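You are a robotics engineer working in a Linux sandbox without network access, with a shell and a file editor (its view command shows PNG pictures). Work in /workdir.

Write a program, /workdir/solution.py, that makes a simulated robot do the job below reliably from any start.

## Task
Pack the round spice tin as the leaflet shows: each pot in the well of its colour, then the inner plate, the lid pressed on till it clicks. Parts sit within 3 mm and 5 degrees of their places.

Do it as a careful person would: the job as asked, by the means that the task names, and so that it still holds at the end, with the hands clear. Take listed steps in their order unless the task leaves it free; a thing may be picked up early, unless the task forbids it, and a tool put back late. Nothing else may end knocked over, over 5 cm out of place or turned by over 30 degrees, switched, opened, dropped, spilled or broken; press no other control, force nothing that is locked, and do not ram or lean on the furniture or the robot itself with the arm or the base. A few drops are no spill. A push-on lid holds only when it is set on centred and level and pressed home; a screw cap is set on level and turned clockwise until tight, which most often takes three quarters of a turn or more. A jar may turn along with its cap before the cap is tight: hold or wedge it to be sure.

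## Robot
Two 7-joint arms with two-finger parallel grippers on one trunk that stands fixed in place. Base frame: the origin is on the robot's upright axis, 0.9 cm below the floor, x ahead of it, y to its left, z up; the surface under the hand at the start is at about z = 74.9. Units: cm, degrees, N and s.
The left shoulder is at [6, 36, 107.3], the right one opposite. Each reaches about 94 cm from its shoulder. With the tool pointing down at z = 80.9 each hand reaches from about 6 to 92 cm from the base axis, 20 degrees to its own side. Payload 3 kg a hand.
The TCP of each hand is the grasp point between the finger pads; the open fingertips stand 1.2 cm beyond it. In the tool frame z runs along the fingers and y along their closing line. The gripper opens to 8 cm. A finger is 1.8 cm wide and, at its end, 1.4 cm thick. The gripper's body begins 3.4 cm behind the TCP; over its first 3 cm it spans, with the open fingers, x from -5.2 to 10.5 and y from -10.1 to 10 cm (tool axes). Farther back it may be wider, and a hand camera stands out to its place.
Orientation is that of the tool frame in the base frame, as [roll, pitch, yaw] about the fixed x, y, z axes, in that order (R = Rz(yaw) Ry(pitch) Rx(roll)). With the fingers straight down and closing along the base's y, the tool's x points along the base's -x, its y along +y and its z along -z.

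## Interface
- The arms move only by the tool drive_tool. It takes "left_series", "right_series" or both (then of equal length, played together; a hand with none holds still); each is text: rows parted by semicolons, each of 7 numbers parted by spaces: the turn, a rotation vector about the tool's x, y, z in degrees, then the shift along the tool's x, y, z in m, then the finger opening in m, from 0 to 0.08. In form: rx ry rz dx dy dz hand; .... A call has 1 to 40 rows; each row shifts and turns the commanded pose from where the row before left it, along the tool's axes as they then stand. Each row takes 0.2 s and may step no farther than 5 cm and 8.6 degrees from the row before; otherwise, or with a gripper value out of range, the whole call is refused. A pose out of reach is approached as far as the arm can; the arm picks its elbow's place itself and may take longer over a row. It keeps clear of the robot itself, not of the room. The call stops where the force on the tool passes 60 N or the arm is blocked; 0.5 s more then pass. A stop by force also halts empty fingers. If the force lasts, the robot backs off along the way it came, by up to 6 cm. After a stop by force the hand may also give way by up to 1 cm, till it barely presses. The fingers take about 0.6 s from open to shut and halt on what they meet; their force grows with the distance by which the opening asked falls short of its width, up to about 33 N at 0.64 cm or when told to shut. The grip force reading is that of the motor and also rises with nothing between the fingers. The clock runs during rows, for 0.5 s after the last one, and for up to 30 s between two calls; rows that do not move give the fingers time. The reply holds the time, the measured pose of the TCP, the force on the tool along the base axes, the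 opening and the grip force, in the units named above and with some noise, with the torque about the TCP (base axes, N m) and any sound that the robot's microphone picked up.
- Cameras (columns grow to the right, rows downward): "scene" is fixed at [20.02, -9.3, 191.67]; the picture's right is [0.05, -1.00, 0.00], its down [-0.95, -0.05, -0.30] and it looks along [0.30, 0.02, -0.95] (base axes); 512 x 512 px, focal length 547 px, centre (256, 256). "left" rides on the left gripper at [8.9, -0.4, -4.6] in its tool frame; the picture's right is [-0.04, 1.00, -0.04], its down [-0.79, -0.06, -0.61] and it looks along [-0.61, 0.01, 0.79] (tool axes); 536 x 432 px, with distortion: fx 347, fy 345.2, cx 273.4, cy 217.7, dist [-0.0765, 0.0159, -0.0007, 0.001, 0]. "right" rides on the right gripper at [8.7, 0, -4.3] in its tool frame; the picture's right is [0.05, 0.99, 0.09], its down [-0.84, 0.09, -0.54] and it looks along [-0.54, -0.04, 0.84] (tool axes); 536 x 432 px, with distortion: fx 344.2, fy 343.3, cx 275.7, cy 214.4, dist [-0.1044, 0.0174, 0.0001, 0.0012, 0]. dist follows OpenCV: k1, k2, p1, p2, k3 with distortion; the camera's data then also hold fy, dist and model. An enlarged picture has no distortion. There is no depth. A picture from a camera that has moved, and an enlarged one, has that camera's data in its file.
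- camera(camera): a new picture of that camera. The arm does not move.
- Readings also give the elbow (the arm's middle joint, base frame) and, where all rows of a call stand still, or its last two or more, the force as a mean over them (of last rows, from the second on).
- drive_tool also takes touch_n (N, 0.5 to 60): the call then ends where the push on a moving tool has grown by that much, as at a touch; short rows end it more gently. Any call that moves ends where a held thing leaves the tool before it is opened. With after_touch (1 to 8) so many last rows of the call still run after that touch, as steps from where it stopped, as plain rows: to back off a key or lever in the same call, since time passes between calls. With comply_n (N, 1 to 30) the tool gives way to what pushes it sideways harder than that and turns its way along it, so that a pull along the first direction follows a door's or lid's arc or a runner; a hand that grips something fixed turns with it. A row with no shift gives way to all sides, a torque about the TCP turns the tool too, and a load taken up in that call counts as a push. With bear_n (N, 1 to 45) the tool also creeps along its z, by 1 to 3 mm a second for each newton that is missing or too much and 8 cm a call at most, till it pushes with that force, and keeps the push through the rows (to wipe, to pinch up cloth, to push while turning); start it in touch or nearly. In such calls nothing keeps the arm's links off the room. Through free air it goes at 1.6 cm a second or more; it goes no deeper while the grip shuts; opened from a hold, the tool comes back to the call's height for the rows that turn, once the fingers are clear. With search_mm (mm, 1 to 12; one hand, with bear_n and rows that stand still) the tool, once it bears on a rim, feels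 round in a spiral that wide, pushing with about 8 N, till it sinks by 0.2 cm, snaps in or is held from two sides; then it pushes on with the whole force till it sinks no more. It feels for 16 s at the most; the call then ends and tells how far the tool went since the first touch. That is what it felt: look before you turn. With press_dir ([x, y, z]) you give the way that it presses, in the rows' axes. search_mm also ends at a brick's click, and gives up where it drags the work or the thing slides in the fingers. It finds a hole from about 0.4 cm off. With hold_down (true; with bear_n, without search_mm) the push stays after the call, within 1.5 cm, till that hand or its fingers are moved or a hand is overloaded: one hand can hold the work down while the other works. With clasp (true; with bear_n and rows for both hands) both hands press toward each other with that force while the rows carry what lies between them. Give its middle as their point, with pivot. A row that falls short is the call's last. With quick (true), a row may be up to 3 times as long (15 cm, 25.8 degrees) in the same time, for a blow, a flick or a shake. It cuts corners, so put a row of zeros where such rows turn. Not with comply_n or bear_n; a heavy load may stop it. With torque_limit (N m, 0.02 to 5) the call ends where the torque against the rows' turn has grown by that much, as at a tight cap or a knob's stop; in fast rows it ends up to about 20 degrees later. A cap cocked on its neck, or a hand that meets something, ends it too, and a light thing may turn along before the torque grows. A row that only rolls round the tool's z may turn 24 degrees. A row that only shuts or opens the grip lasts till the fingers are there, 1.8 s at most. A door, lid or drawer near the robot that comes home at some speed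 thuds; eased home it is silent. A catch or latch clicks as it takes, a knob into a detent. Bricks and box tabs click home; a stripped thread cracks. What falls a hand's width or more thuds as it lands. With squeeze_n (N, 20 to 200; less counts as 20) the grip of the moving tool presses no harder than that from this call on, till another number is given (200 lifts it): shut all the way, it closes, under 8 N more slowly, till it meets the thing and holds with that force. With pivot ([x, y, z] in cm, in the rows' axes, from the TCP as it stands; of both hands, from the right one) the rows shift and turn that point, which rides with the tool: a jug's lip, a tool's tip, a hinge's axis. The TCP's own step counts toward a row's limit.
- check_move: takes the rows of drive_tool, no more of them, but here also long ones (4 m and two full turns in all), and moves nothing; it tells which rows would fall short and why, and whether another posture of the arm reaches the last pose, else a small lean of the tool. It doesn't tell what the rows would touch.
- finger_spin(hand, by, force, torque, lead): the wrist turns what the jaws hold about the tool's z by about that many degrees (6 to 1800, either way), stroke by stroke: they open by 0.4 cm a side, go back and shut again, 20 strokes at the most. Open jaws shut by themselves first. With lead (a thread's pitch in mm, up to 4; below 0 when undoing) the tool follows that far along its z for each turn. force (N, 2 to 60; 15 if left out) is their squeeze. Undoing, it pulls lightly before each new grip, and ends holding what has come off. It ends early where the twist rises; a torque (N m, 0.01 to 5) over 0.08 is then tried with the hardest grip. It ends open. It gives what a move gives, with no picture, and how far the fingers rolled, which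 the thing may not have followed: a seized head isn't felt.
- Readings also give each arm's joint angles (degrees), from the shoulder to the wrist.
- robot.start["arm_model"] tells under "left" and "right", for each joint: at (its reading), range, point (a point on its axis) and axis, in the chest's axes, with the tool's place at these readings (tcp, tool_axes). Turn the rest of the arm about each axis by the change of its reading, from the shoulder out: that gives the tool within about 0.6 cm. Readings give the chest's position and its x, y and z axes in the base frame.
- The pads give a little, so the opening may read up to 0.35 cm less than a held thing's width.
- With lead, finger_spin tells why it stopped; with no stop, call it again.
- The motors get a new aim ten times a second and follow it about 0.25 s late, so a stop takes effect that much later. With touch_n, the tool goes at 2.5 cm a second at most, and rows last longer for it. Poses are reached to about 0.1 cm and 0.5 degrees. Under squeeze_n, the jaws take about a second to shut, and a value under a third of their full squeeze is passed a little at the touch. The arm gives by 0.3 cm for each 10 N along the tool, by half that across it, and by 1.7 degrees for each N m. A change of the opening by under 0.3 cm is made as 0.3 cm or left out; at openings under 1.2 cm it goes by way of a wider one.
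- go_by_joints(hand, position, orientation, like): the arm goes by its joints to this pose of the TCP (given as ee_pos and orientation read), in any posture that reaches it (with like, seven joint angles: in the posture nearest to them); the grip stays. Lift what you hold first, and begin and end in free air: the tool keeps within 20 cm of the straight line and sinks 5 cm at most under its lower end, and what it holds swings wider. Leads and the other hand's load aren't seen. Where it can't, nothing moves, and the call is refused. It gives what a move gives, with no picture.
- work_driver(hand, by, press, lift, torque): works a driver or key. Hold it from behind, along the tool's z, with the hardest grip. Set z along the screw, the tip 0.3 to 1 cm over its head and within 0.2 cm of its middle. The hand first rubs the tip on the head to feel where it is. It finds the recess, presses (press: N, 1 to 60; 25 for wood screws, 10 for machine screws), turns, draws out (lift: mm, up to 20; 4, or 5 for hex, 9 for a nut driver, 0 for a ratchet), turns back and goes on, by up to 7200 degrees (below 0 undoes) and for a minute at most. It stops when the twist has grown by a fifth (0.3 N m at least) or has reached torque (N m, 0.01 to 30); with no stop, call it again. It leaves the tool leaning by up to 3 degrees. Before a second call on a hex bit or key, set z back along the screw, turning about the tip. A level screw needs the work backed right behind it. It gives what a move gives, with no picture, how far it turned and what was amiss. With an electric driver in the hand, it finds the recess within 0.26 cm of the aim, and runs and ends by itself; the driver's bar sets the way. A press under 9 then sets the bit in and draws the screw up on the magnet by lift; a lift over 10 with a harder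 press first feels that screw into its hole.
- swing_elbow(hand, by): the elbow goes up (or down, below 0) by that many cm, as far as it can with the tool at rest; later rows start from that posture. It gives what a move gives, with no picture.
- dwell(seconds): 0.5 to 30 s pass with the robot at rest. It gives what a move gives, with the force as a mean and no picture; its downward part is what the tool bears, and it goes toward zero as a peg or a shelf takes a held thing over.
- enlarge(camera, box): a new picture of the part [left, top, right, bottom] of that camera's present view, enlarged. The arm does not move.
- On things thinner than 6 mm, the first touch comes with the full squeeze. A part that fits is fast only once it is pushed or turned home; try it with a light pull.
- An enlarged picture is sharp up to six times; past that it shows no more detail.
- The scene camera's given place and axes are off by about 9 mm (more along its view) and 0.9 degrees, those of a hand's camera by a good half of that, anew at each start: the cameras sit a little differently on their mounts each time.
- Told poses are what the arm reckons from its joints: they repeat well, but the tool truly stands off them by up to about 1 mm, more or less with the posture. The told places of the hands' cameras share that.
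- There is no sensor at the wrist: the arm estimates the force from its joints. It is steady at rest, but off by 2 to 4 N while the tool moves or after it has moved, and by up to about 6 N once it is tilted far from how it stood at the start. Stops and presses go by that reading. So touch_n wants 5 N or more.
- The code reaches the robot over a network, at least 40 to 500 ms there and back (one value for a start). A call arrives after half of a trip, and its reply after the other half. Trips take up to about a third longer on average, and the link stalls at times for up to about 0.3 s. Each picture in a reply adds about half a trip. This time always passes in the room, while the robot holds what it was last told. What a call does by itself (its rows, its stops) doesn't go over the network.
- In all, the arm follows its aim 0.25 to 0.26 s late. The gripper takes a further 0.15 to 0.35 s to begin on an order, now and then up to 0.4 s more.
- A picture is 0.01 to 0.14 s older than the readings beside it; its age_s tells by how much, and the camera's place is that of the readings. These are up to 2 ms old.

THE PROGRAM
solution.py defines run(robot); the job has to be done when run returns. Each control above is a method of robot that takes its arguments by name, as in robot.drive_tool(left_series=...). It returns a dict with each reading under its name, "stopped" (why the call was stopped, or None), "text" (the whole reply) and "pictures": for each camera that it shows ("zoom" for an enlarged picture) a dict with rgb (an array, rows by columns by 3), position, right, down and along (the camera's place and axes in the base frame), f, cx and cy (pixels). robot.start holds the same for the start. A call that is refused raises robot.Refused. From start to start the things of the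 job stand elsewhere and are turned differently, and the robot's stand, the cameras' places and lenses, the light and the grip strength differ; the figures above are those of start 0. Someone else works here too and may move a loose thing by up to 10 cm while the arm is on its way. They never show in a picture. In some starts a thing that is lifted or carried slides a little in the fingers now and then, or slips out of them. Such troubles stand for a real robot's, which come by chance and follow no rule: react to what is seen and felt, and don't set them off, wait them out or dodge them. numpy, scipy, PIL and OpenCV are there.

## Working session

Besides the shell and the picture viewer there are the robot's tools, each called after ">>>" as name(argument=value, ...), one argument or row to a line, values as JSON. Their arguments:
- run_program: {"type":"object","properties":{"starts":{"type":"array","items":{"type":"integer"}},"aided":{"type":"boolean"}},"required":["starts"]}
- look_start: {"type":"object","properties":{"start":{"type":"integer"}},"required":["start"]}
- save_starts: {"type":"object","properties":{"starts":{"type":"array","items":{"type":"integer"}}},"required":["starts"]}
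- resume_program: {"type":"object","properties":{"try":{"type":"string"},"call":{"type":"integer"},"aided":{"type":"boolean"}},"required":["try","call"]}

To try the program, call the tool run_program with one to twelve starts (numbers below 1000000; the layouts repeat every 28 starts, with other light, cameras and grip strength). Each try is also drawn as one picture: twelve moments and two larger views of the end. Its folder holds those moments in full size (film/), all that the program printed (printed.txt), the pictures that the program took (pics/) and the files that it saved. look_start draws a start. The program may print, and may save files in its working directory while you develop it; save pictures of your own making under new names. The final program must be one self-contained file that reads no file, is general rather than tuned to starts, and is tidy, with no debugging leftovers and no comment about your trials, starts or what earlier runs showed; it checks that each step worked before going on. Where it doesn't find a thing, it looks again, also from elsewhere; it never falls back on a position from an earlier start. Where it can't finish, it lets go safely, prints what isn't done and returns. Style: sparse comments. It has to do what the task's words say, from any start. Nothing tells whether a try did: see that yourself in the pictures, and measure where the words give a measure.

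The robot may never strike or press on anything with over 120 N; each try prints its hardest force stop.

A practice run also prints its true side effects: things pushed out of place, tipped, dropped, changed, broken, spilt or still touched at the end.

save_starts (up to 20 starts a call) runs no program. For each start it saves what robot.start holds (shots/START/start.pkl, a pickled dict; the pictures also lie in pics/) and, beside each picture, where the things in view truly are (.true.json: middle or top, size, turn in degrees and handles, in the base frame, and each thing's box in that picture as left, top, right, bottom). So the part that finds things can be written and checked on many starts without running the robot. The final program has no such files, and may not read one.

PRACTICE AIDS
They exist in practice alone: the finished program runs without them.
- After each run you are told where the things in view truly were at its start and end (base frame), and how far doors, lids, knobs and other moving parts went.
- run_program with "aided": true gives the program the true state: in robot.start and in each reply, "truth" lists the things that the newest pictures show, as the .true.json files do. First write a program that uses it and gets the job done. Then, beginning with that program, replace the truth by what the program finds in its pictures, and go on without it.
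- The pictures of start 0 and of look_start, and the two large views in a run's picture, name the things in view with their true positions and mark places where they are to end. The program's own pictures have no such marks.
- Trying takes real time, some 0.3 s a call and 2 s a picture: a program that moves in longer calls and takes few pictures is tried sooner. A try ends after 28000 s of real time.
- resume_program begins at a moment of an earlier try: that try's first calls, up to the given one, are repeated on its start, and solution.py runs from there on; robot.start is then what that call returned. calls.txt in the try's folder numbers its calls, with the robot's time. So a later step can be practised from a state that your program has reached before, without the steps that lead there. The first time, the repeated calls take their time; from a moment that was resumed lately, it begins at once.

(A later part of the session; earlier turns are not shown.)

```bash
    def crowding(self, arm, middles, radii, other_joints, close=False):
        """How far the arm's balls cut into the margins round things; close lets the hand near the parts."""
        world = self.world
        cuts = 4 - (world.room.gap(middles) if world.room else middles[..., 2] - world.table - Ground.TALLEST)
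        low = middles[..., 2] - radii < world.table + 14
        if close:
            low[..., len(Chain.FOREARM) + len(Chain.WRIST):] = False
        points = middles[low]
        gaps = [part.gap(points) for part in world.others(arm.load and arm.load.name)]
        cuts[low] = np.maximum(cuts[low], 1.2 - np.min(gaps, axis=0, initial=99))
        others, sizes = self.other(arm).chain.balls(other_joints[None], self.other(arm).load)
        near = ((middles > others[0].min(0) - 16) & (middles < others[0].max(0) + 16)).all(-1)
        cuts[near] = np.maximum(cuts[near], 5 - (cdist(middles[near], others[0]) - sizes).min(1))
        return (np.maximum(cuts + radii, 0) ** 2).sum(-1)

    def best(self, arm, poses, bias=0.0, close=False):
        """The cost and the number of the best of these poses; the cost is infinite if none is in reach."""
        chain, other, costs = arm.chain, self.other(arm), np.full(len(poses), np.inf)
        near = [k for k, pose in enumerate(poses) if chain.excess(pose) <= 0]
        if not near:
            return np.inf, 0
        joints, reached = self.postures(arm, [poses[k] for k in near])
        crowding = self.crowding(arm, *chain.balls(joints, arm.load),
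                                 other.joints if other.load else self.resting[other], close)
        slack = np.minimum(joints - chain.low, chain.high - joints)
        strain = 0.2 * abs(joints - arm.joints)[:, 6] + 15 * np.maximum(0.35 - slack[:, 2:].min(1), 0)
        costs[near] = np.where(reached & (slack[:, 6] > 0.15), crowding + strain, np.inf)
        costs += bias
        return costs.min(), costs.argmin()

    def curves(self, start, goal):
        """Ways from start to goal: the straight one, and others that swing out or come in from a side."""
        aside = np.cross(UP, unit(at_height(goal - start, 0)))
        t = self.SHARES[:, None]
        return np.array([start + t * (goal - start) + 3 * t * (1 - t) * ((1 - t) * out * aside + t * entry)
                         for out in (0, -28, 28) for entry in (0 * UP, *16 * around(4), *40 * around(8))])

    def route(self, arm, goal):
        """The cheapest clear path; a load is kept low, over the table and off other things."""
        chain, world, start = arm.chain, self.world, arm.pose
        curves, axes = self.curves(start.pos, goal.pos), chain.sweep(start, goal, self.SHARES)
        spare = np.minimum(1.5, 8 * np.minimum(self.SHARES, 1 - self.SHARES)) - 0.1
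        paths = chain.drawn_in(Pose(curves, np.broadcast_to(axes, curves.shape + (3,))), spare)
        trails, misses = chain.follow(arm.joints, paths)
        balls, radii = chain.balls(trails.reshape(-1, 7), arm.load)

        # Stations: curve, step along it, level.
        ends = start.pos[2], goal.pos[2]
        levels = min(ends) + np.array([2, 4, 6, 8, 11, 14, 18, 22, 26, 31, 36])
        levels = np.unique(np.r_[ends, levels[levels < world.table + 52]])
        places = curves[:, :, None] * [1, 1, 0] + levels[:, None] * UP
        stations = chain.drawn_in(Pose(places, axes[:, None]), spare[:, None]).pos
        follows = np.ones((len(radii), 1))
        follows[:len(Chain.FOREARM), 0] -= Chain.FOREARM[:, 0] / 55
        middles = balls.reshape(*curves.shape[:2], 1, -1, 3) + follows * (stations - paths.pos[:, :, None])[..., None, :]
        tolls = 5 * self.crowding(arm, middles, radii, self.other(arm).joints) + 0.1 * norm(stations - places)
        rates = np.broadcast_to(0.03 - 0.0002 * (levels - world.table), tolls.shape)
        if arm.load:
            below = curves + axes @ arm.load.pos
            risky = world.room.chart.read(world.room.space, below) < arm.load.radius + 2
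            for part in world.others(arm.load.name):
                risky |= norm((below - part.pos)[..., :2]) < part.radius + arm.load.radius + 1
            rates = 0.03 + 0.008 * (levels - levels[0]) + 0.4 * risky[..., None]

        first, last = np.searchsorted(levels, ends)
        totals, choices = cheapest_levels(tolls, rates, norm(np.diff(curves[..., :2], axis=1)), levels, first)
        totals = totals[:, last] + 20 * np.maximum(misses[:, 1:] - 0.5, 0).sum(1)
        best = totals.argmin()
        marks = []
        for step in reversed(range(len(self.SHARES))):
            marks += [(step, last), (step, choices[step][best, last])]
            last = marks[-1][1]
        DEBUG(" route", arm.name, best, totals[best], max(tolls[best][m] for m in marks) / 5, levels[max(m[1] for m in marks)] - world.table)
        path = [start]
        for level, run in itertools.groupby(reversed(marks), key=lambda mark: mark[1]):
            leg = [Pose(stations[best, step, level], axes[step]) for step, _ in run]
            for piece in ([path[-1], leg[0]], leg):
                if norm(piece[-1].pos - piece[0].pos) > 0.2 or len(piece) > 2:
                    path += spaced([path[-1], *piece[1:]], 3.5 if arm.load else 4.5) + piece[-1:]
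        return path[1:]

    def travel(self, arm, goal):
        arm.move(self.route(arm, goal))

    def park(self, arm):
        rest = self.rests[arm]
        if norm(arm.pose.pos - rest.pos) > 3:
            self.travel(arm, rest)
        if abs(arm.joints[2]) > 0.2:
            with contextlib.suppress(arm.robot.Refused):
                arm.take_posture(rest)

    def send(self, arm, goal):
        """Brings an empty hand to the goal, with the other arm out of the way unless that holds a part."""
        if not self.other(arm).load:
            self.park(self.other(arm))
        if abs(arm.joints[2]) > 0.55:
            self.park(arm)
        self.travel(arm, goal)


def cheapest_levels(tolls, rates, strides, levels, first):
    """Along each curve, the least cost of ending on each level, and at each step the level to come from.

    tolls are paid at each station passed, and rates for each cm.
    """
    totals, choices = np.where(np.arange(len(levels)) == first, 0, np.inf), []
    for step in range(tolls.shape[1]):
        toll, rate = tolls[:, step], rates[:, step]
        climb = np.cumsum(toll + rate * np.diff(levels, prepend=levels[0]), axis=1) - toll / 2
        change = abs(climb[:, :, None] - climb[:, None]) + (toll[:, :, None] + toll[:, None]) / 2
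        options = totals[..., None] + change + 0.1 * (1 - np.eye(len(levels)))
        choices.append(options.argmin(1))
        totals = options.min(1) + (rate * strides[:, step, None] if step < strides.shape[1] else 0)
    return totals, choices
''')
ed('d_motion.py','''    def look(self):''','''    @property
    def holding(self):
        return self.load is not None and self.reading("opening") > 0.6

    def look(self):''')
ed('a_core.py','import itertools\n','import contextlib\nimport itertools\nimport re\n','from scipy.spatial.transform import Rotation','from scipy.spatial.distance import cdist\nfrom scipy.spatial.transform import Rotation, Slerp')
E
cat > ../src/e_job.py <<'E'


class Scout:
    """Finds things by moving the hands' cameras about."""

    # x, y (to the hand's own side), height, yaw (outward) and lean of the hand.
    ROUND = ((40, 32, 52, 0, 12), (45, 32, 54, 35, 22), (64, 32, 50, 20, 18),
             (62, 22, 50, -30, 15), (58, 5, 48, 10, 20), (42, 6, 52, -30, 30))

    def __init__(self, world, planner):
        self.world, self.planner, self.arms = world, planner, planner.arms

    def look_round(self, twist=0):
        views = []
        for arm, (x, y, height, yaw, lean) in itertools.product(self.arms, self.ROUND):
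            pos = np.array([x, y * arm.side, self.world.table + height])
            arm.jaws = 8.0
            self.planner.send(arm, Pose(pos, pointing(*np.radians([yaw * arm.side + twist, lean]))))
            views.append(arm.look())
        return views

    def look_at(self, point, offsets, arms=None):
        """A picture of the point from about one of these offsets, as a list that is empty if none can be had."""
        options = [(np.inf,)]
        for arm in arms or self.arms:
            poses, bias = [], []
            for offset, yaw, lean in itertools.product(offsets, span(3, 0.3), (-0.25, 0, 0.25, 0.5)):
                axes = pointing(yaw, lean)
                squint = norm(axes @ arm.gaze + unit(offset))
                if squint < 0.3:
                    wanted = Pose(point + offset - axes @ arm.eye, axes)
                    poses.append(arm.chain.drawn_in(wanted, 1.5))
                    bias.append(8 * squint + 0.4 * norm(poses[-1].pos - wanted.pos)
                                + 0.02 * norm(wanted.pos - arm.pose.pos))
            cost, k = self.planner.best(arm, poses, bias)
            if cost < 10:
                options.append((cost, arm, poses[k]))
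        cost, *choice = min(options, key=lambda option: option[0])
        DEBUG(" look", point, cost)
        if not choice:
            return []
        self.planner.send(*choice)
        return [choice[0].look()]

    def survey(self):
        """Finds the parts and the leaflet, and maps the rest; gives the pots' order."""
        world, views = self.world, []
        for twist in (0, 25, -25):
            views += self.look_round(twist)
            missing = world.find_parts(views)
            leaflet = Ground(views, world.table).find_leaflet(world.things)
            if leaflet and not missing:
                break
        else:
            raise Trouble(f"not found: {', '.join(missing) or 'leaflet'}")
        self.map_room(views, leaflet)
        self.study_tin()
        return self.read_leaflet(leaflet)

    def map_room(self, views, leaflet):
        """Maps the other things, with a closer look at those that stand near a part."""
        world, visited = self.world, []
        while True:
            room = world.room = Room(Ground(views, world.table), world.things, leaflet)
            near = np.min([part.gap(room.cells + UP) + part.radius / 2 for part in world.things], axis=0) < 17
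            spots = [patch.mean(0) for patch in room.patches((room.clutter > 0) & near, 3)]
            spots = [spot for spot in spots if all(norm(spot - old) > 10 for old in visited)]
            if not spots or len(visited) == 4:
                return
            visited.append(spots[0])
            for side in (-1, 1):
                views = views + self.look_at(spots[0] + 8 * UP, [np.array([2, 14 * side, 42])])

    def study_tin(self):
        world, views = self.world, []
        tin = world.parts["tin"]
        for arm, angle in itertools.product(self.arms, (0.9, -0.5, -1.9)):
            gaze = heading(bearing(tin.pos - arm.chain.shoulder) + angle * arm.side)
            views += self.look_at(tin.place(4 * UP), [24 * UP - 12 * gaze], [arm])
        if not any(world.track_tin(view, 11) for view in views[::-1]):
            self.find_tin()
        world.calibrate(views, world.things, (0.4,))
        world.calibrate(views, world.things, (0, 0), keep=True)
        world.wells = name_wells(views, world.parts["tin"])
        DEBUG("tin", len(views), world.table, world.scale, ERR(world.parts["tin"]))

    def read_leaflet(self, leaflet):
        for aside in (0, 15, -15):
            offset = 28 * UP - 36 * leaflet.back + aside * leaflet.across
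            for view in self.look_at(leaflet.place([0.15, 0.7]), [offset]):
                order, sure = leaflet.fitted([view], self.world.things, (4, 2)).order(view, self.world.wells)
                DEBUG("order", order, sure)
                if sure:
                    return order
        raise Trouble("the leaflet can't be read")

    def find_tin(self, holder=None):
        """Looks for the tin, with the other hand if one holds a part over it; gives how far it has moved."""
        tin = self.world.parts["tin"]
        arms, held = ([self.planner.other(holder)], holder.held) if holder else (self.arms, None)
        for out, up in ((34, 20), (40, 32), (30, 40)) if holder else ((12, 32), (20, 40), (30, 45)):
            for view in self.look_at(tin.place(TIN.top * UP), out * around(12) + up * UP, arms):
                if self.world.track_tin(view, 0.5, held) or self.world.track_tin(view, 11, held):
                    return norm(self.world.parts["tin"].pos - tin.pos)
        raise Trouble("the tin can't be found")

    def likely_places(self, name):
        """Where the part was last, the tin, and then wherever something unexplained covers the table."""
        world = self.world
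        yield world.parts[name].pos
        yield world.parts["tin"].pos
        ground, room = Ground(self.look_round(), world.table), world.room
        covered = (ground.chart.read(ground.bare.astype(np.uint8), room.cells) == 0) & (room.space > 0)
        covered &= np.min([part.gap(room.cells + UP) for part in world.others(name)], axis=0) > 1
        for patch in room.patches(ndimage.binary_opening(covered), 8)[:4]:
            yield patch.mean(0)

    def search(self, name):
        world = self.world
        for place in self.likely_places(name):
            point, views = at_height(place, world.table + 4), []
            for offset in 11 * around(3) + (26 if name in COLOURS else 34) * UP:
                views += self.look_at(point, [offset]) or self.look_at(point, [offset + 16 * UP])
            found = len(views) > 1 and PoseSearch(views, world.parts[name], world.table, world.others(name)).find(place)
            if found:
                if found.tilt < (8 if name in COLOURS else 2) and abs(found.pos[2] - world.table) < 0.3:
                    found = found.moved(at_height(found.place(found.shape.top * UP), world.table), np.zeros(3))
                world.parts[name] = found
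                return
        raise Trouble(f"the {title(name)} can't be found")


class Grip(namedtuple("Grip", "pose lean width cost")):
    """A way to hold a part; lean is the angle between the fingers and the part's axis."""

    @property
    def opening(self):
        return self.width + (1.8 if self.width < 4 else 1.2)

    @property
    def can_seat(self):
        return self.lean == 0 and self.width < 4


def standing_leans(lean):
    """The hand's leans with which a part held so can be put down, each with a cost."""
    nearest = np.clip(lean, np.radians(-25), np.radians(55))
    if abs(nearest - lean) < 0.5:
        return [(nearest, 15 * abs(nearest - lean))]
    sideways = lean - np.sign(lean) * np.pi / 2
    return [(sideways, 40.0)] if abs(lean) > 1.2 and -0.36 < sideways < 0.8 else []


def possible_grips(part, ahead):
    """Grips by the knob, and by the body for a pot that has tipped."""
    shape, scale = part.shape, part.scale
    # The fingertips stay off the face, and the palm will stay above the tin's rim.
    gap = max(0.35, (TIN.top - shape.seat - shape.face) * scale - FINGERTIP - PALM + 0.35)
    frame = turn(unit(np.cross(UP, part.axis)) * np.radians(part.tilt))
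    yaws = (bearing(part.axis) if part.tilt > 5 else ahead) + np.radians(np.arange(0, 360, 15))
    for lean in np.radians([0, -8, 8, -15, 15, -25, 25, -35, 35, -45, 45, -52, 55, 70, 80,
                            -90, 90, -100, 105, -110, 120, 135]):
        leans = standing_leans(lean)
        if not leans or (shape != POT and not -0.15 < lean < 0.8):
            continue
        drop = FINGERTIP * abs(np.cos(lean)) + 0.9 * abs(np.sin(lean))
        holds = [(shape.face * scale + gap + drop, shape.knob, 0.45)] if abs(lean) < 1.6 else []
        if shape == POT and part.tilt > 25:
            holds.append((2.0 * scale, shape.radius, 0.9))
        for (level, radius, shallow), yaw in itertools.product(holds, yaws):
            axes = frame @ pointing(yaw, lean)
            for short in (0, 1) if axes[2, 2] < -0.55 else ():
                pose = Pose(part.pos + level * part.axis - short * shallow * axes[:, 2], axes)
                yield Grip(pose, lean, 2 * radius * scale, leans[0][1] + 4 * short + 4 * (1 + axes[2, 2]))


def snags(poses, opening, parts, table):
    """For each pose, the least distance of the open hand from the parts and the table."""
    half = opening / 2
    boxes = [((-0.9, 0.9), np.sort(side * np.array([half, half + thick])), reach)
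             for side in (-1, 1) for thick, reach in ((1.4, (-1, FINGERTIP)), (2.4, (-PALM, -1.5)))]
    boxes += [((-3.2, 3.2), (-10.1, 10.1), (-10, -PALM)), ((-5.2, 10.5), (-3, 3), (-10, -PALM))]
    boxes = np.array(boxes)
    corners = np.vstack([lattice(*(np.linspace(*ends, 3) for ends in box)).reshape(-1, 3) for box in boxes])
    pos, axes = np.array([pose.pos for pose in poses]), np.array([pose.axes for pose in poses])
    corners = pos[:, None] + corners @ axes.swapaxes(1, 2)
    gaps = [corners[..., 2].min(1) - table]
    for part in parts:
        if part.gap(pos).min() < 14:
            gaps.append(part.gap(corners, True).min(1))
            rims = (part.rims() - pos[:, None]) @ axes
            for box in boxes:
                beyond = abs(rims - box.mean(1)) - (box[:, 1] - box[:, 0]) / 2
                gaps.append(beyond.max(-1).min(1))
    return np.min(gaps, axis=0)


def placing(load, pos, yaw, lean=None):
    """The pose, at this yaw, that sets the load down at pos: upright, unless the hand's lean is given."""
    axes = pointing(yaw, lean_of(load) if lean is None else lean)
    held = Pose(np.zeros(3), axes).carry(load)
    return Pose(pos - at_height(held.pos, held.bottom), axes)


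def lean_of(load):
    return np.arctan2(load.axis[0], -load.axis[2])


class Job:
    ATTEMPTS = 10

    def __init__(self, robot):
        self.world, readings = World(), dict(robot.start)
        self.arms = [Arm(robot, name, readings, self.world.cameras[name]) for name in SIDES]
        self.planner = Planner(self.world, self.arms)
        self.scout = Scout(self.world, self.planner)

    def pack(self):
        order = self.scout.survey() + ["plate", "lid"]
        attempts = dict.fromkeys(order, 0)
        while name := next((name for name in order if name not in self.world.packed), None):
            attempts[name] += 1
            if attempts[name] > self.ATTEMPTS:
                raise Trouble(f"the {title(name)} won't go in")
            try:
                self.advance(name)
            except Trouble as trouble:
                print(f"{title(name)}: {trouble}; looking again")
                DEBUG("TROUBLE", name, trouble)
                self.free_hands()
                self.scout.find_tin()
                self.scout.search(name)

    def advance(self, name):
        """Takes the part to its seat, or to where the next grip can."""
        world = self.world
        if name == "lid" or not world.is_seated(world.parts[name]):
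            arm, grip, direct = self.choose_grip(world.parts[name])
            if direct and name not in COLOURS:
                self.check_contents(arm, name)
            self.pick(arm, name, grip)
            if not direct:
                if not self.set_down(arm):
                    self.scout.search(name)
                return
            self.insert(arm)
        world.packed.add(name)
        world.parts[name] = world.seat(name)

    def seat_pose(self, arm, load):
        """The cost and the pose with which this arm would seat a part that it holds so."""
        seat, tin = self.world.seat(load.name), self.world.parts["tin"]
        yaws = bearing(seat.pos - tin.pos) + np.radians(np.arange(0, 360, 15))
        poses = [placing(load, seat.pos, yaw) for yaw in yaws]
        # Beside the tin's wall the fingers have to open along it.
        across = abs(np.sin(yaws - yaws[0])) * (norm((seat.pos - tin.pos)[:2]) > 1)
        cost, k = self.planner.best(arm, poses, np.where(across > 0.75, 30, across), close=True)
        return cost + 3 * max(arm.chain.excess(poses[k]) + 2, 0), poses[k]

    def seat_poses(self, part):
        load = part.moved((part.shape.face * part.scale + FINGERTIP + 0.4) * UP, [0, np.pi, 0])
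        return {arm: self.seat_pose(arm, load) for arm in self.arms}

    def choose_grip(self, part):
        """The arm, its grip, and whether it can seat the part with that grip."""
        world, options = self.world, []
        seating = {arm: cost for arm, (cost, _) in self.seat_poses(part).items()}
        for arm in self.arms:
            grips = [grip for grip in possible_grips(part, bearing(part.pos - arm.chain.shoulder))
                     if arm.chain.excess(grip.pose) <= 0]
            relay = min(seating.values()) + 12
            for opening in {grip.opening for grip in grips}:
                alike = [grip for grip in grips if grip.opening == opening]
                poses = [grip.pose for grip in alike]
                gaps = snags(poses, opening, world.things, world.table)
                bias = 300 * np.maximum(0.2 - gaps, 0) + [
                    grip.cost + min(relay, seating[arm] if grip.can_seat else np.inf)
                    + 0.01 * norm(grip.pose.pos - arm.pose.pos) + max(arm.chain.excess(grip.pose) + 1.5, 0)
                    for grip in alike]
                cost, k = self.planner.best(arm, poses, bias, close=True)
                options.append((cost, arm, alike[k], alike[k].can_seat and seating[arm] <= relay))
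        cost, *choice = min(options, key=lambda option: option[0], default=[np.inf])
        if cost == np.inf:
            raise Trouble("it is out of reach")
        DEBUG("grasp", part.name, cost, choice[0].name, np.degrees(choice[0].chain.yaw(choice[1].pose)), np.degrees(choice[1].lean), choice[1].width, choice[1].cost, choice[2])
        return choice

    def check_contents(self, arm, name):
        """Before they are covered: measures the tin from where this hand will work, and checks the pots."""
        world = self.world
        self.planner.send(arm, arm.chain.drawn_in(self.seat_poses(world.parts[name])[arm][1].shifted(12 * UP)))
        view = arm.look()
        if not world.track_tin(view, 0.8):
            DEBUG(" tin hidden")
            return
        if name == "plate":
            for pot in COLOURS:
                world.shows_seated(view, pot)

    def pick(self, arm, name, grip):
        world, first = self.world, self.world.parts[name]

        def aim(back):
            return grip.pose.shifted(world.parts[name].pos - first.pos - back * grip.pose.axes[:, 2])

        arm.jaws, arm.clicked = grip.opening, False
        back = 5 + first.radius
        while world.parts["tin"].gap(aim(back).pos) < 4:
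            back += 1
        self.planner.send(arm, arm.chain.drawn_in(aim(back), 0))
        world.track(arm.look(), name, 1.0)
        if world.parts["tin"].gap(aim(0).pos) > 8:
            arm.go(aim(1.4 + grip.width))
        elif arm.feel(aim(1.4 + grip.width), 0.5):
            raise Trouble("the hand met something")
        world.track(arm.look(), name, 0.5)
        if arm.feel(aim(0), 0.35):
            if norm(arm.pose.pos - aim(0).pos) > 0.6:
                raise Trouble("the hand met something")
            arm.go(arm.pose.shifted(0.15 * UP))
        arm.set_jaws(0.0)
        if not -0.55 < arm.reading("opening") - grip.width < 0.3:
            raise Trouble("the fingers missed it")
        load = arm.pose.inverse().carry(world.parts[name])
        arm.load = load.moved(load.pos * [1, 0, 1], [0, np.pi - lean_of(load), 0])
        self.lift_out(arm)

    def lift_out(self, arm):
        """Lifts the load off what it stands on, and out of the tin clear of its ledge."""
        held, tin = arm.held, self.world.parts["tin"]
        off = at_height(held.place(held.shape.top / 2 * UP) - tin.pos, 0)
        if norm(off) > tin.radius:
            arm.go(arm.pose.shifted(2.5 * UP), 0.8)
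            return
        rise = max(tin.place(TIN.top * UP)[2] + 1.8 - held.bottom, 1.0)
        inward = -unit(off) * max(norm(off) - 6.1 * tin.scale, 0) * (held.shape == POT)
        start = arm.pose
        arm.drive(spaced([start, start.shifted(inward + min(rise, 1.6) * UP), start.shifted(inward + rise * UP)], 0.5),
                  touch_n=12)

    def inspect_load(self, arm, knocked):
        """Measures how far the part has slid in the fingers, and after a knock how it has turned."""
        view, axes = arm.look(), arm.pose.axes
        swings = np.radians(span(14, 1)) if knocked else [0]
        trials = [match(view, trial.moved(trial.pos - 0.3 * UP), 0.1 * knocked, rise=0.7)
                  for trial in (arm.held.swung(angle * axes[:, 1]) for angle in swings)]
        guess = max(trials, key=lambda trial: trial[1])[0]
        held, share = refine([view], guess, [0.03 * knocked, 0.05, 0.2, 0, 0.02 * knocked, 0], frame=axes)
        DEBUG(" load", share, arm.load.pos, arm.pose.inverse().carry(held).pos, held.tilt, ERR(held))
        if share > 0.4:
            arm.load = arm.pose.inverse().carry(held)
        return view

    @staticmethod
    def lower(arm, goal, contact):
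        """Lowers the load to its goal, slowly from the height of contact on."""
        if arm.feel(goal.shifted((contact + 0.6) * UP), 0.45):
            return
        if norm((arm.pose.pos - goal.pos)[:2]) > 0.04 and arm.feel(goal.shifted((contact + 0.4) * UP), 0.1):
            return
        arm.feel(goal.shifted(-0.8 * UP), 0.14)

    def release(self, arm, rise):
        """Lets go, and draws the fingers back along their own line."""
        self.world.parts[arm.load.name] = arm.held
        arm.drive([arm.pose.shifted(0.1 * UP)])
        arm.load = None
        arm.set_jaws(min(arm.reading("opening") + 1.0, 8.0))
        arm.go(arm.pose.shifted(-rise * arm.pose.axes[:, 2]), 1.5)

    def insert(self, arm):
        world, name, shape = self.world, arm.load.name, arm.load.shape
        hover = ((TIN.top - shape.seat) * world.scale + 1.8) * UP
        contact = ((WELL_TOP if shape == POT else TIN.top) - shape.seat) * world.scale
        self.planner.travel(arm, self.seat_pose(arm, arm.load)[1].shifted(hover))
        if shape != POT:
            tin = world.parts["tin"]
            if self.scout.find_tin(arm) > 0.6:
                raise Trouble("the tin has been moved")
            world.parts["tin"] = tin
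        nudge = np.zeros(3)
        for attempt in range(4):
            view = self.inspect_load(arm, attempt > 0)
            if shape == POT and not world.track_tin(view, 0.8, arm.held):
                self.scout.find_tin(arm)
                raise Trouble("the tin has been moved")
            # An edge that caught has tipped the part toward where there is room.
            if attempt and arm.held.tilt > 2:
                nudge += 0.12 * unit(at_height(arm.held.axis, 0))
            elif attempt:
                nudge += 0.12 * attempt * (-1) ** attempt * arm.pose.axes[:, 1]
            goal = placing(arm.load, world.seat(name).pos + nudge, arm.chain.yaw(arm.pose))
            DEBUG(BUMP(goal, attempt))
            arm.go(goal.shifted(hover - 0.8 * UP), 0.5)
            self.lower(arm, goal, contact)
            DEBUG(" left", arm.pose.pos[2] - goal.pos[2])
            if arm.pose.pos[2] > goal.pos[2] + 0.5:
                arm.drive([arm.pose] * 5, bear_n=8, search_mm=3)
                DEBUG(" searched", arm.pose.pos - goal.pos)
            if arm.pose.pos[2] < goal.pos[2] + 0.5 and (shape != LID or self.press(arm)) or arm.clicked:
                break
            arm.go(Pose(goal.pos + hover, arm.pose.axes), 0.5)
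        else:
            raise Trouble("it doesn't go down")
        self.release(arm, 10 if shape == POT else 14)
        view = arm.look()
        if shape != LID:
            world.track_tin(view, 0.8)
        if not world.shows_seated(view, name) and not (shape == LID and arm.clicked):
            raise Trouble("it doesn't sit right")

    @staticmethod
    def press(arm):
        """Presses harder step by step until the lid clicks, then takes the load off; True if it clicked."""
        for _ in range(16):
            force = arm.reading("force")
            if arm.clicked or force[2] > 48:
                break
            # Giving way sideways keeps the push upright.
            arm.drive(spaced([arm.pose, arm.pose.shifted(at_height(0.008 * force, -0.25 if force[2] < 40 else -0.12))],
                             0.1))
        for _ in range(4):
            force = arm.reading("force")
            if force[2] > 5:
                arm.drive(spaced([arm.pose, arm.pose.shifted([0.005, 0.005, 0.04] * force)], 0.2))
        return arm.clicked

    def set_down(self, arm):
        """Puts the load on a free spot within reach of the arm that is to seat it; True if it stands upright."""
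        world, part, shoulder = self.world, arm.held, arm.chain.shoulder
        seating = self.seat_poses(part)
        finisher = min(seating, key=lambda other: seating[other][0])
        spots, others = world.room.cells[::2, ::2].reshape(-1, 3), world.others(part.name)
        space = np.min([world.room.space[::2, ::2].ravel()] + [p.gap(spots + UP) for p in others], axis=0) - part.radius
        costs = 0.06 * norm(spots - part.pos) + 0.04 * norm(spots - world.seat(part.name).pos)
        costs += np.maximum(7 - space, 0) + 0.5 * np.maximum(15 - world.room.gap(spots + 8 * UP), 0)
        for base in (shoulder, finisher.chain.shoulder):
            costs += np.maximum(abs(norm((spots - base)[:, :2]) - 60) - 14, 0)
        costs[space < 1.5] = np.inf
        lean = (standing_leans(lean_of(arm.load)) or [(0.0, 0)])[0][0]
        turns = span(0.6, 0.3) + np.pi * (lean > 0) if abs(lean) > 0.3 else span(3, 0.5)
        chosen = np.argsort(costs)[:60:2]
        poses = [placing(arm.load, spot, bearing(spot - shoulder) + a, lean) for spot in spots[chosen] for a in turns]
        gaps = snags(poses, arm.reading("opening") + 1, others, -np.inf)
        cost, k = self.planner.best(arm, poses, np.repeat(costs[chosen], len(turns)) + 20 * np.maximum(1.5 - gaps, 0),
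                                    close=True)
        DEBUG(" relay", cost, poses[k].pos, np.degrees(lean))
        if cost == np.inf:
            raise Trouble("there is no free spot to put it on")
        self.planner.travel(arm, poses[k].shifted(2.5 * UP))
        self.lower(arm, poses[k], 0.4)
        self.release(arm, 7)
        part = world.parts[part.name]
        if part.tilt < 5:
            world.parts[part.name] = part.moved(at_height(part.pos, world.table), np.zeros(3))
        return part.tilt < 5

    def free_hands(self):
        """Puts down what is still held and brings the hands up."""
        for arm in self.arms:
            if arm.holding:
                with contextlib.suppress(Trouble):
                    self.lift_out(arm)
                    self.set_down(arm)
            if arm.holding:
                with contextlib.suppress(Trouble):
                    arm.feel(arm.pose.shifted((self.world.table - 0.5 - arm.held.bottom) * UP), 0.25)
            if arm.load:
                self.world.parts[arm.load.name] = arm.held
                arm.load = None
            if arm.jaws == 0:
                arm.set_jaws(min(arm.reading("opening") + 1.5, 8.0))
            if arm.pose.pos[2] < self.world.table + 16:
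                top = arm.chain.drawn_in(Pose(at_height(arm.pose.pos, self.world.table + 16), arm.pose.axes))
                arm.drive(spaced([arm.pose, top], 2.0))

    def withdraw(self):
        self.free_hands()
        for arm in sorted(self.arms, key=lambda arm: -arm.pose.pos[2]):
            self.planner.park(arm)


def title(name):
    return f"{name} pot" if name in COLOURS else name


def run(robot):
    job = Job(robot)
    for step in (job.pack, job.withdraw):
        try:
            step()
        except (Trouble, robot.Refused) as trouble:
            print(f"Stopped: {trouble}.")
    undone = [title(name) for name in (*COLOURS, "plate", "lid") if name not in job.world.packed]
    print(f"Not packed: {', '.join(undone)}." if undone else "The tin is packed and its lid has clicked.")
E
cat >> devtail.py <<'E'
def BUMP(goal,attempt):return 0
E
cat > dry.py <<'E'
# dry run: perfect kinematic robot, perception stubbed after the survey's first 12 views
from replay import *
import time
s=sys.argv[1]
g={'__name__':'sol'};src=''.join(open(f).read() for f in sorted(glob.glob('/workdir/src/*.py')))+open('/workdir/tmp/devtail.py').read()
open('/tmp/sol.py','w').write(src);exec(compile(src,'/tmp/sol.py','exec'),g);globals().update(g)
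st,rec=pickle.load(open(f'/workdir/runs/{s}/rec.pkl','rb'));pics=[(k['camera'],r) for n,k,r in rec if n=='camera']
class Dry:
    class Refused(Exception):pass
    start=st
    def __init__(s):s.r={k:v for k,v in st.items() if k!='truth'};s.ch={h:Chain(st,h) for h in SIDES};s.rows=0;s.paths=[]
    def camera(s,camera):return s.r
    def put(s,h,P,A,q):
        t,m=s.ch[h].follow(q,Pose(np.array([P]),np.array([A])))
        if m.max()>1:DEBUG('MISS',m.max())
        s.r[h+'_ee_pos']=P[-1];s.r[h+'_orientation']=Rotation.from_matrix(A[-1]).as_euler('xyz',True);s.r[h+'_joint angles']=np.degrees(t[0,-1]);s.r['stopped']=None
        return s.r
    def go_by_joints(s,hand,position,orientation,like):return s.put(hand,[np.array(position)]*12,[Rotation.from_euler('xyz',orientation,True).as_matrix()]*12,np.radians([0,-20,0,115,0,88,0]))
    def drive_tool(s,**kw):
        h='left' if 'left_series' in kw else 'right';rows=np.array([r.split() for r in kw[h+'_series'].split(';')],float);s.rows+=len(rows)+2.5
        assert norm(rows[:,:3]).max()<8.6 and norm(rows[:,3:6]).max()<.05,rows
        p=np.array(s.r[h+'_ee_pos']);R=Rotation.from_euler('xyz',s.r[h+'_orientation'],True).as_matrix();P=[];A=[];p0=p
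        for r in rows:p=p+R@r[3:6]*100;R=R@turn(np.radians(r[:3]));P.append(p);A.append(R)
        arm=job.arms[h=='right']
        if arm.load:s.paths.append(np.array([p0]+P))
        if 'touch_n' in kw and arm.load and .12<norm(rows[0,3:6])*100<.141:
            P[-1]=P[-1]+.8*UP
            if arm.load.name=='lid':s.r['text']='heard: snap'
        s.r[h+'_opening']=rows[-1,6]*100 or (s.r[h+'_opening'] if arm.load else s.r[h+'_opening']-1.8)
        return s.put(h,P,A,np.radians(s.r[h+'_joint angles']))
rb=Dry();job=Job(rb);W=job.world
V=[View(r['pictures'][h],W.cameras[h],(np.array(r[h+'_ee_pos']),Rotation.from_euler('xyz',r[h+'_orientation'],True).as_matrix(),8.)) for h,r in pics[2:14]]
lr=Scout.look_round;Scout.look_round=lambda s,t=0:(lr(s,t),V)[1]
la=Scout.look_at;Scout.look_at=lambda s,*a:V[:len(la(s,*a))]
nw=g['name_wells'];g['name_wells']=lambda v,t:nw(V,t)
Leaflet.order=lambda s,v,w:(sorted(w,key=w.get),True)
World.track=lambda *a:None;World.track_tin=lambda *a:True;World.shows_seated=lambda *a:True;Job.inspect_load=lambda *a:None
t0=time.time()
import cProfile,pstats
pr=cProfile.Profile();pr.enable()
try:job.pack();job.withdraw()
finally:
    pr.disable()
    open('/workdir/tmp/dry.txt','w').write('\n'.join(_LOG));print('cpu',time.time()-t0,'sim',rb.rows*.2)
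    if 'p' in sys.argv:pstats.Stats(pr).sort_stats('cumtime').print_stats(22)
im=cv2.resize(cv2.applyColorMap(((W.room.gaps==0).sum(-1)*5.5).astype(np.uint8),cv2.COLORMAP_TURBO),None,fx=5,fy=5,interpolation=0)
px=lambda p:(int((p[1]+90.5)*5),int((p[0]-14.5)*5))
for t in {t['name']:t for n,k,r in rec[:30] for t in r['truth']}.values():
    if t['name']!='leaflet':cv2.circle(im,px(t['centre']),int(t['size'][0]*2.5),(255,255,255),1)
for P in rb.paths:
    for a,b in zip(P,P[1:]):cv2.line(im,px(a),px(b),(0,255,0) if b[2]<W.table+9 else (0,255,255) if b[2]<W.table+17 else (0,0,255),2)
cv2.imwrite(f'/workdir/tmp/dry_{s}.png',im[::-1,::-1])
E
python3 dry.py 010_start8 p | cut -c1-130| grep -v "^$"; grep -v drive dry.txt | cut -c1-100 | awk '!/route/ || $6>0.3'
```

```text
Traceback (most recent call last):
  File "/workdir/tmp/dry.py", line 32, in <module>
    V=[View(r['pictures'][h],W.cameras[h],(np.array(r[h+'_ee_pos']),Rotation.from_euler('xyz',r[h+'_orientation'],True).as_matrix(),8.)) for h,r in pics[2:14]]
                                                    ~^^^^^^^^^^^^^
KeyError: 'left_ee_pos'
grep: dry.txt: No such file or directory
```

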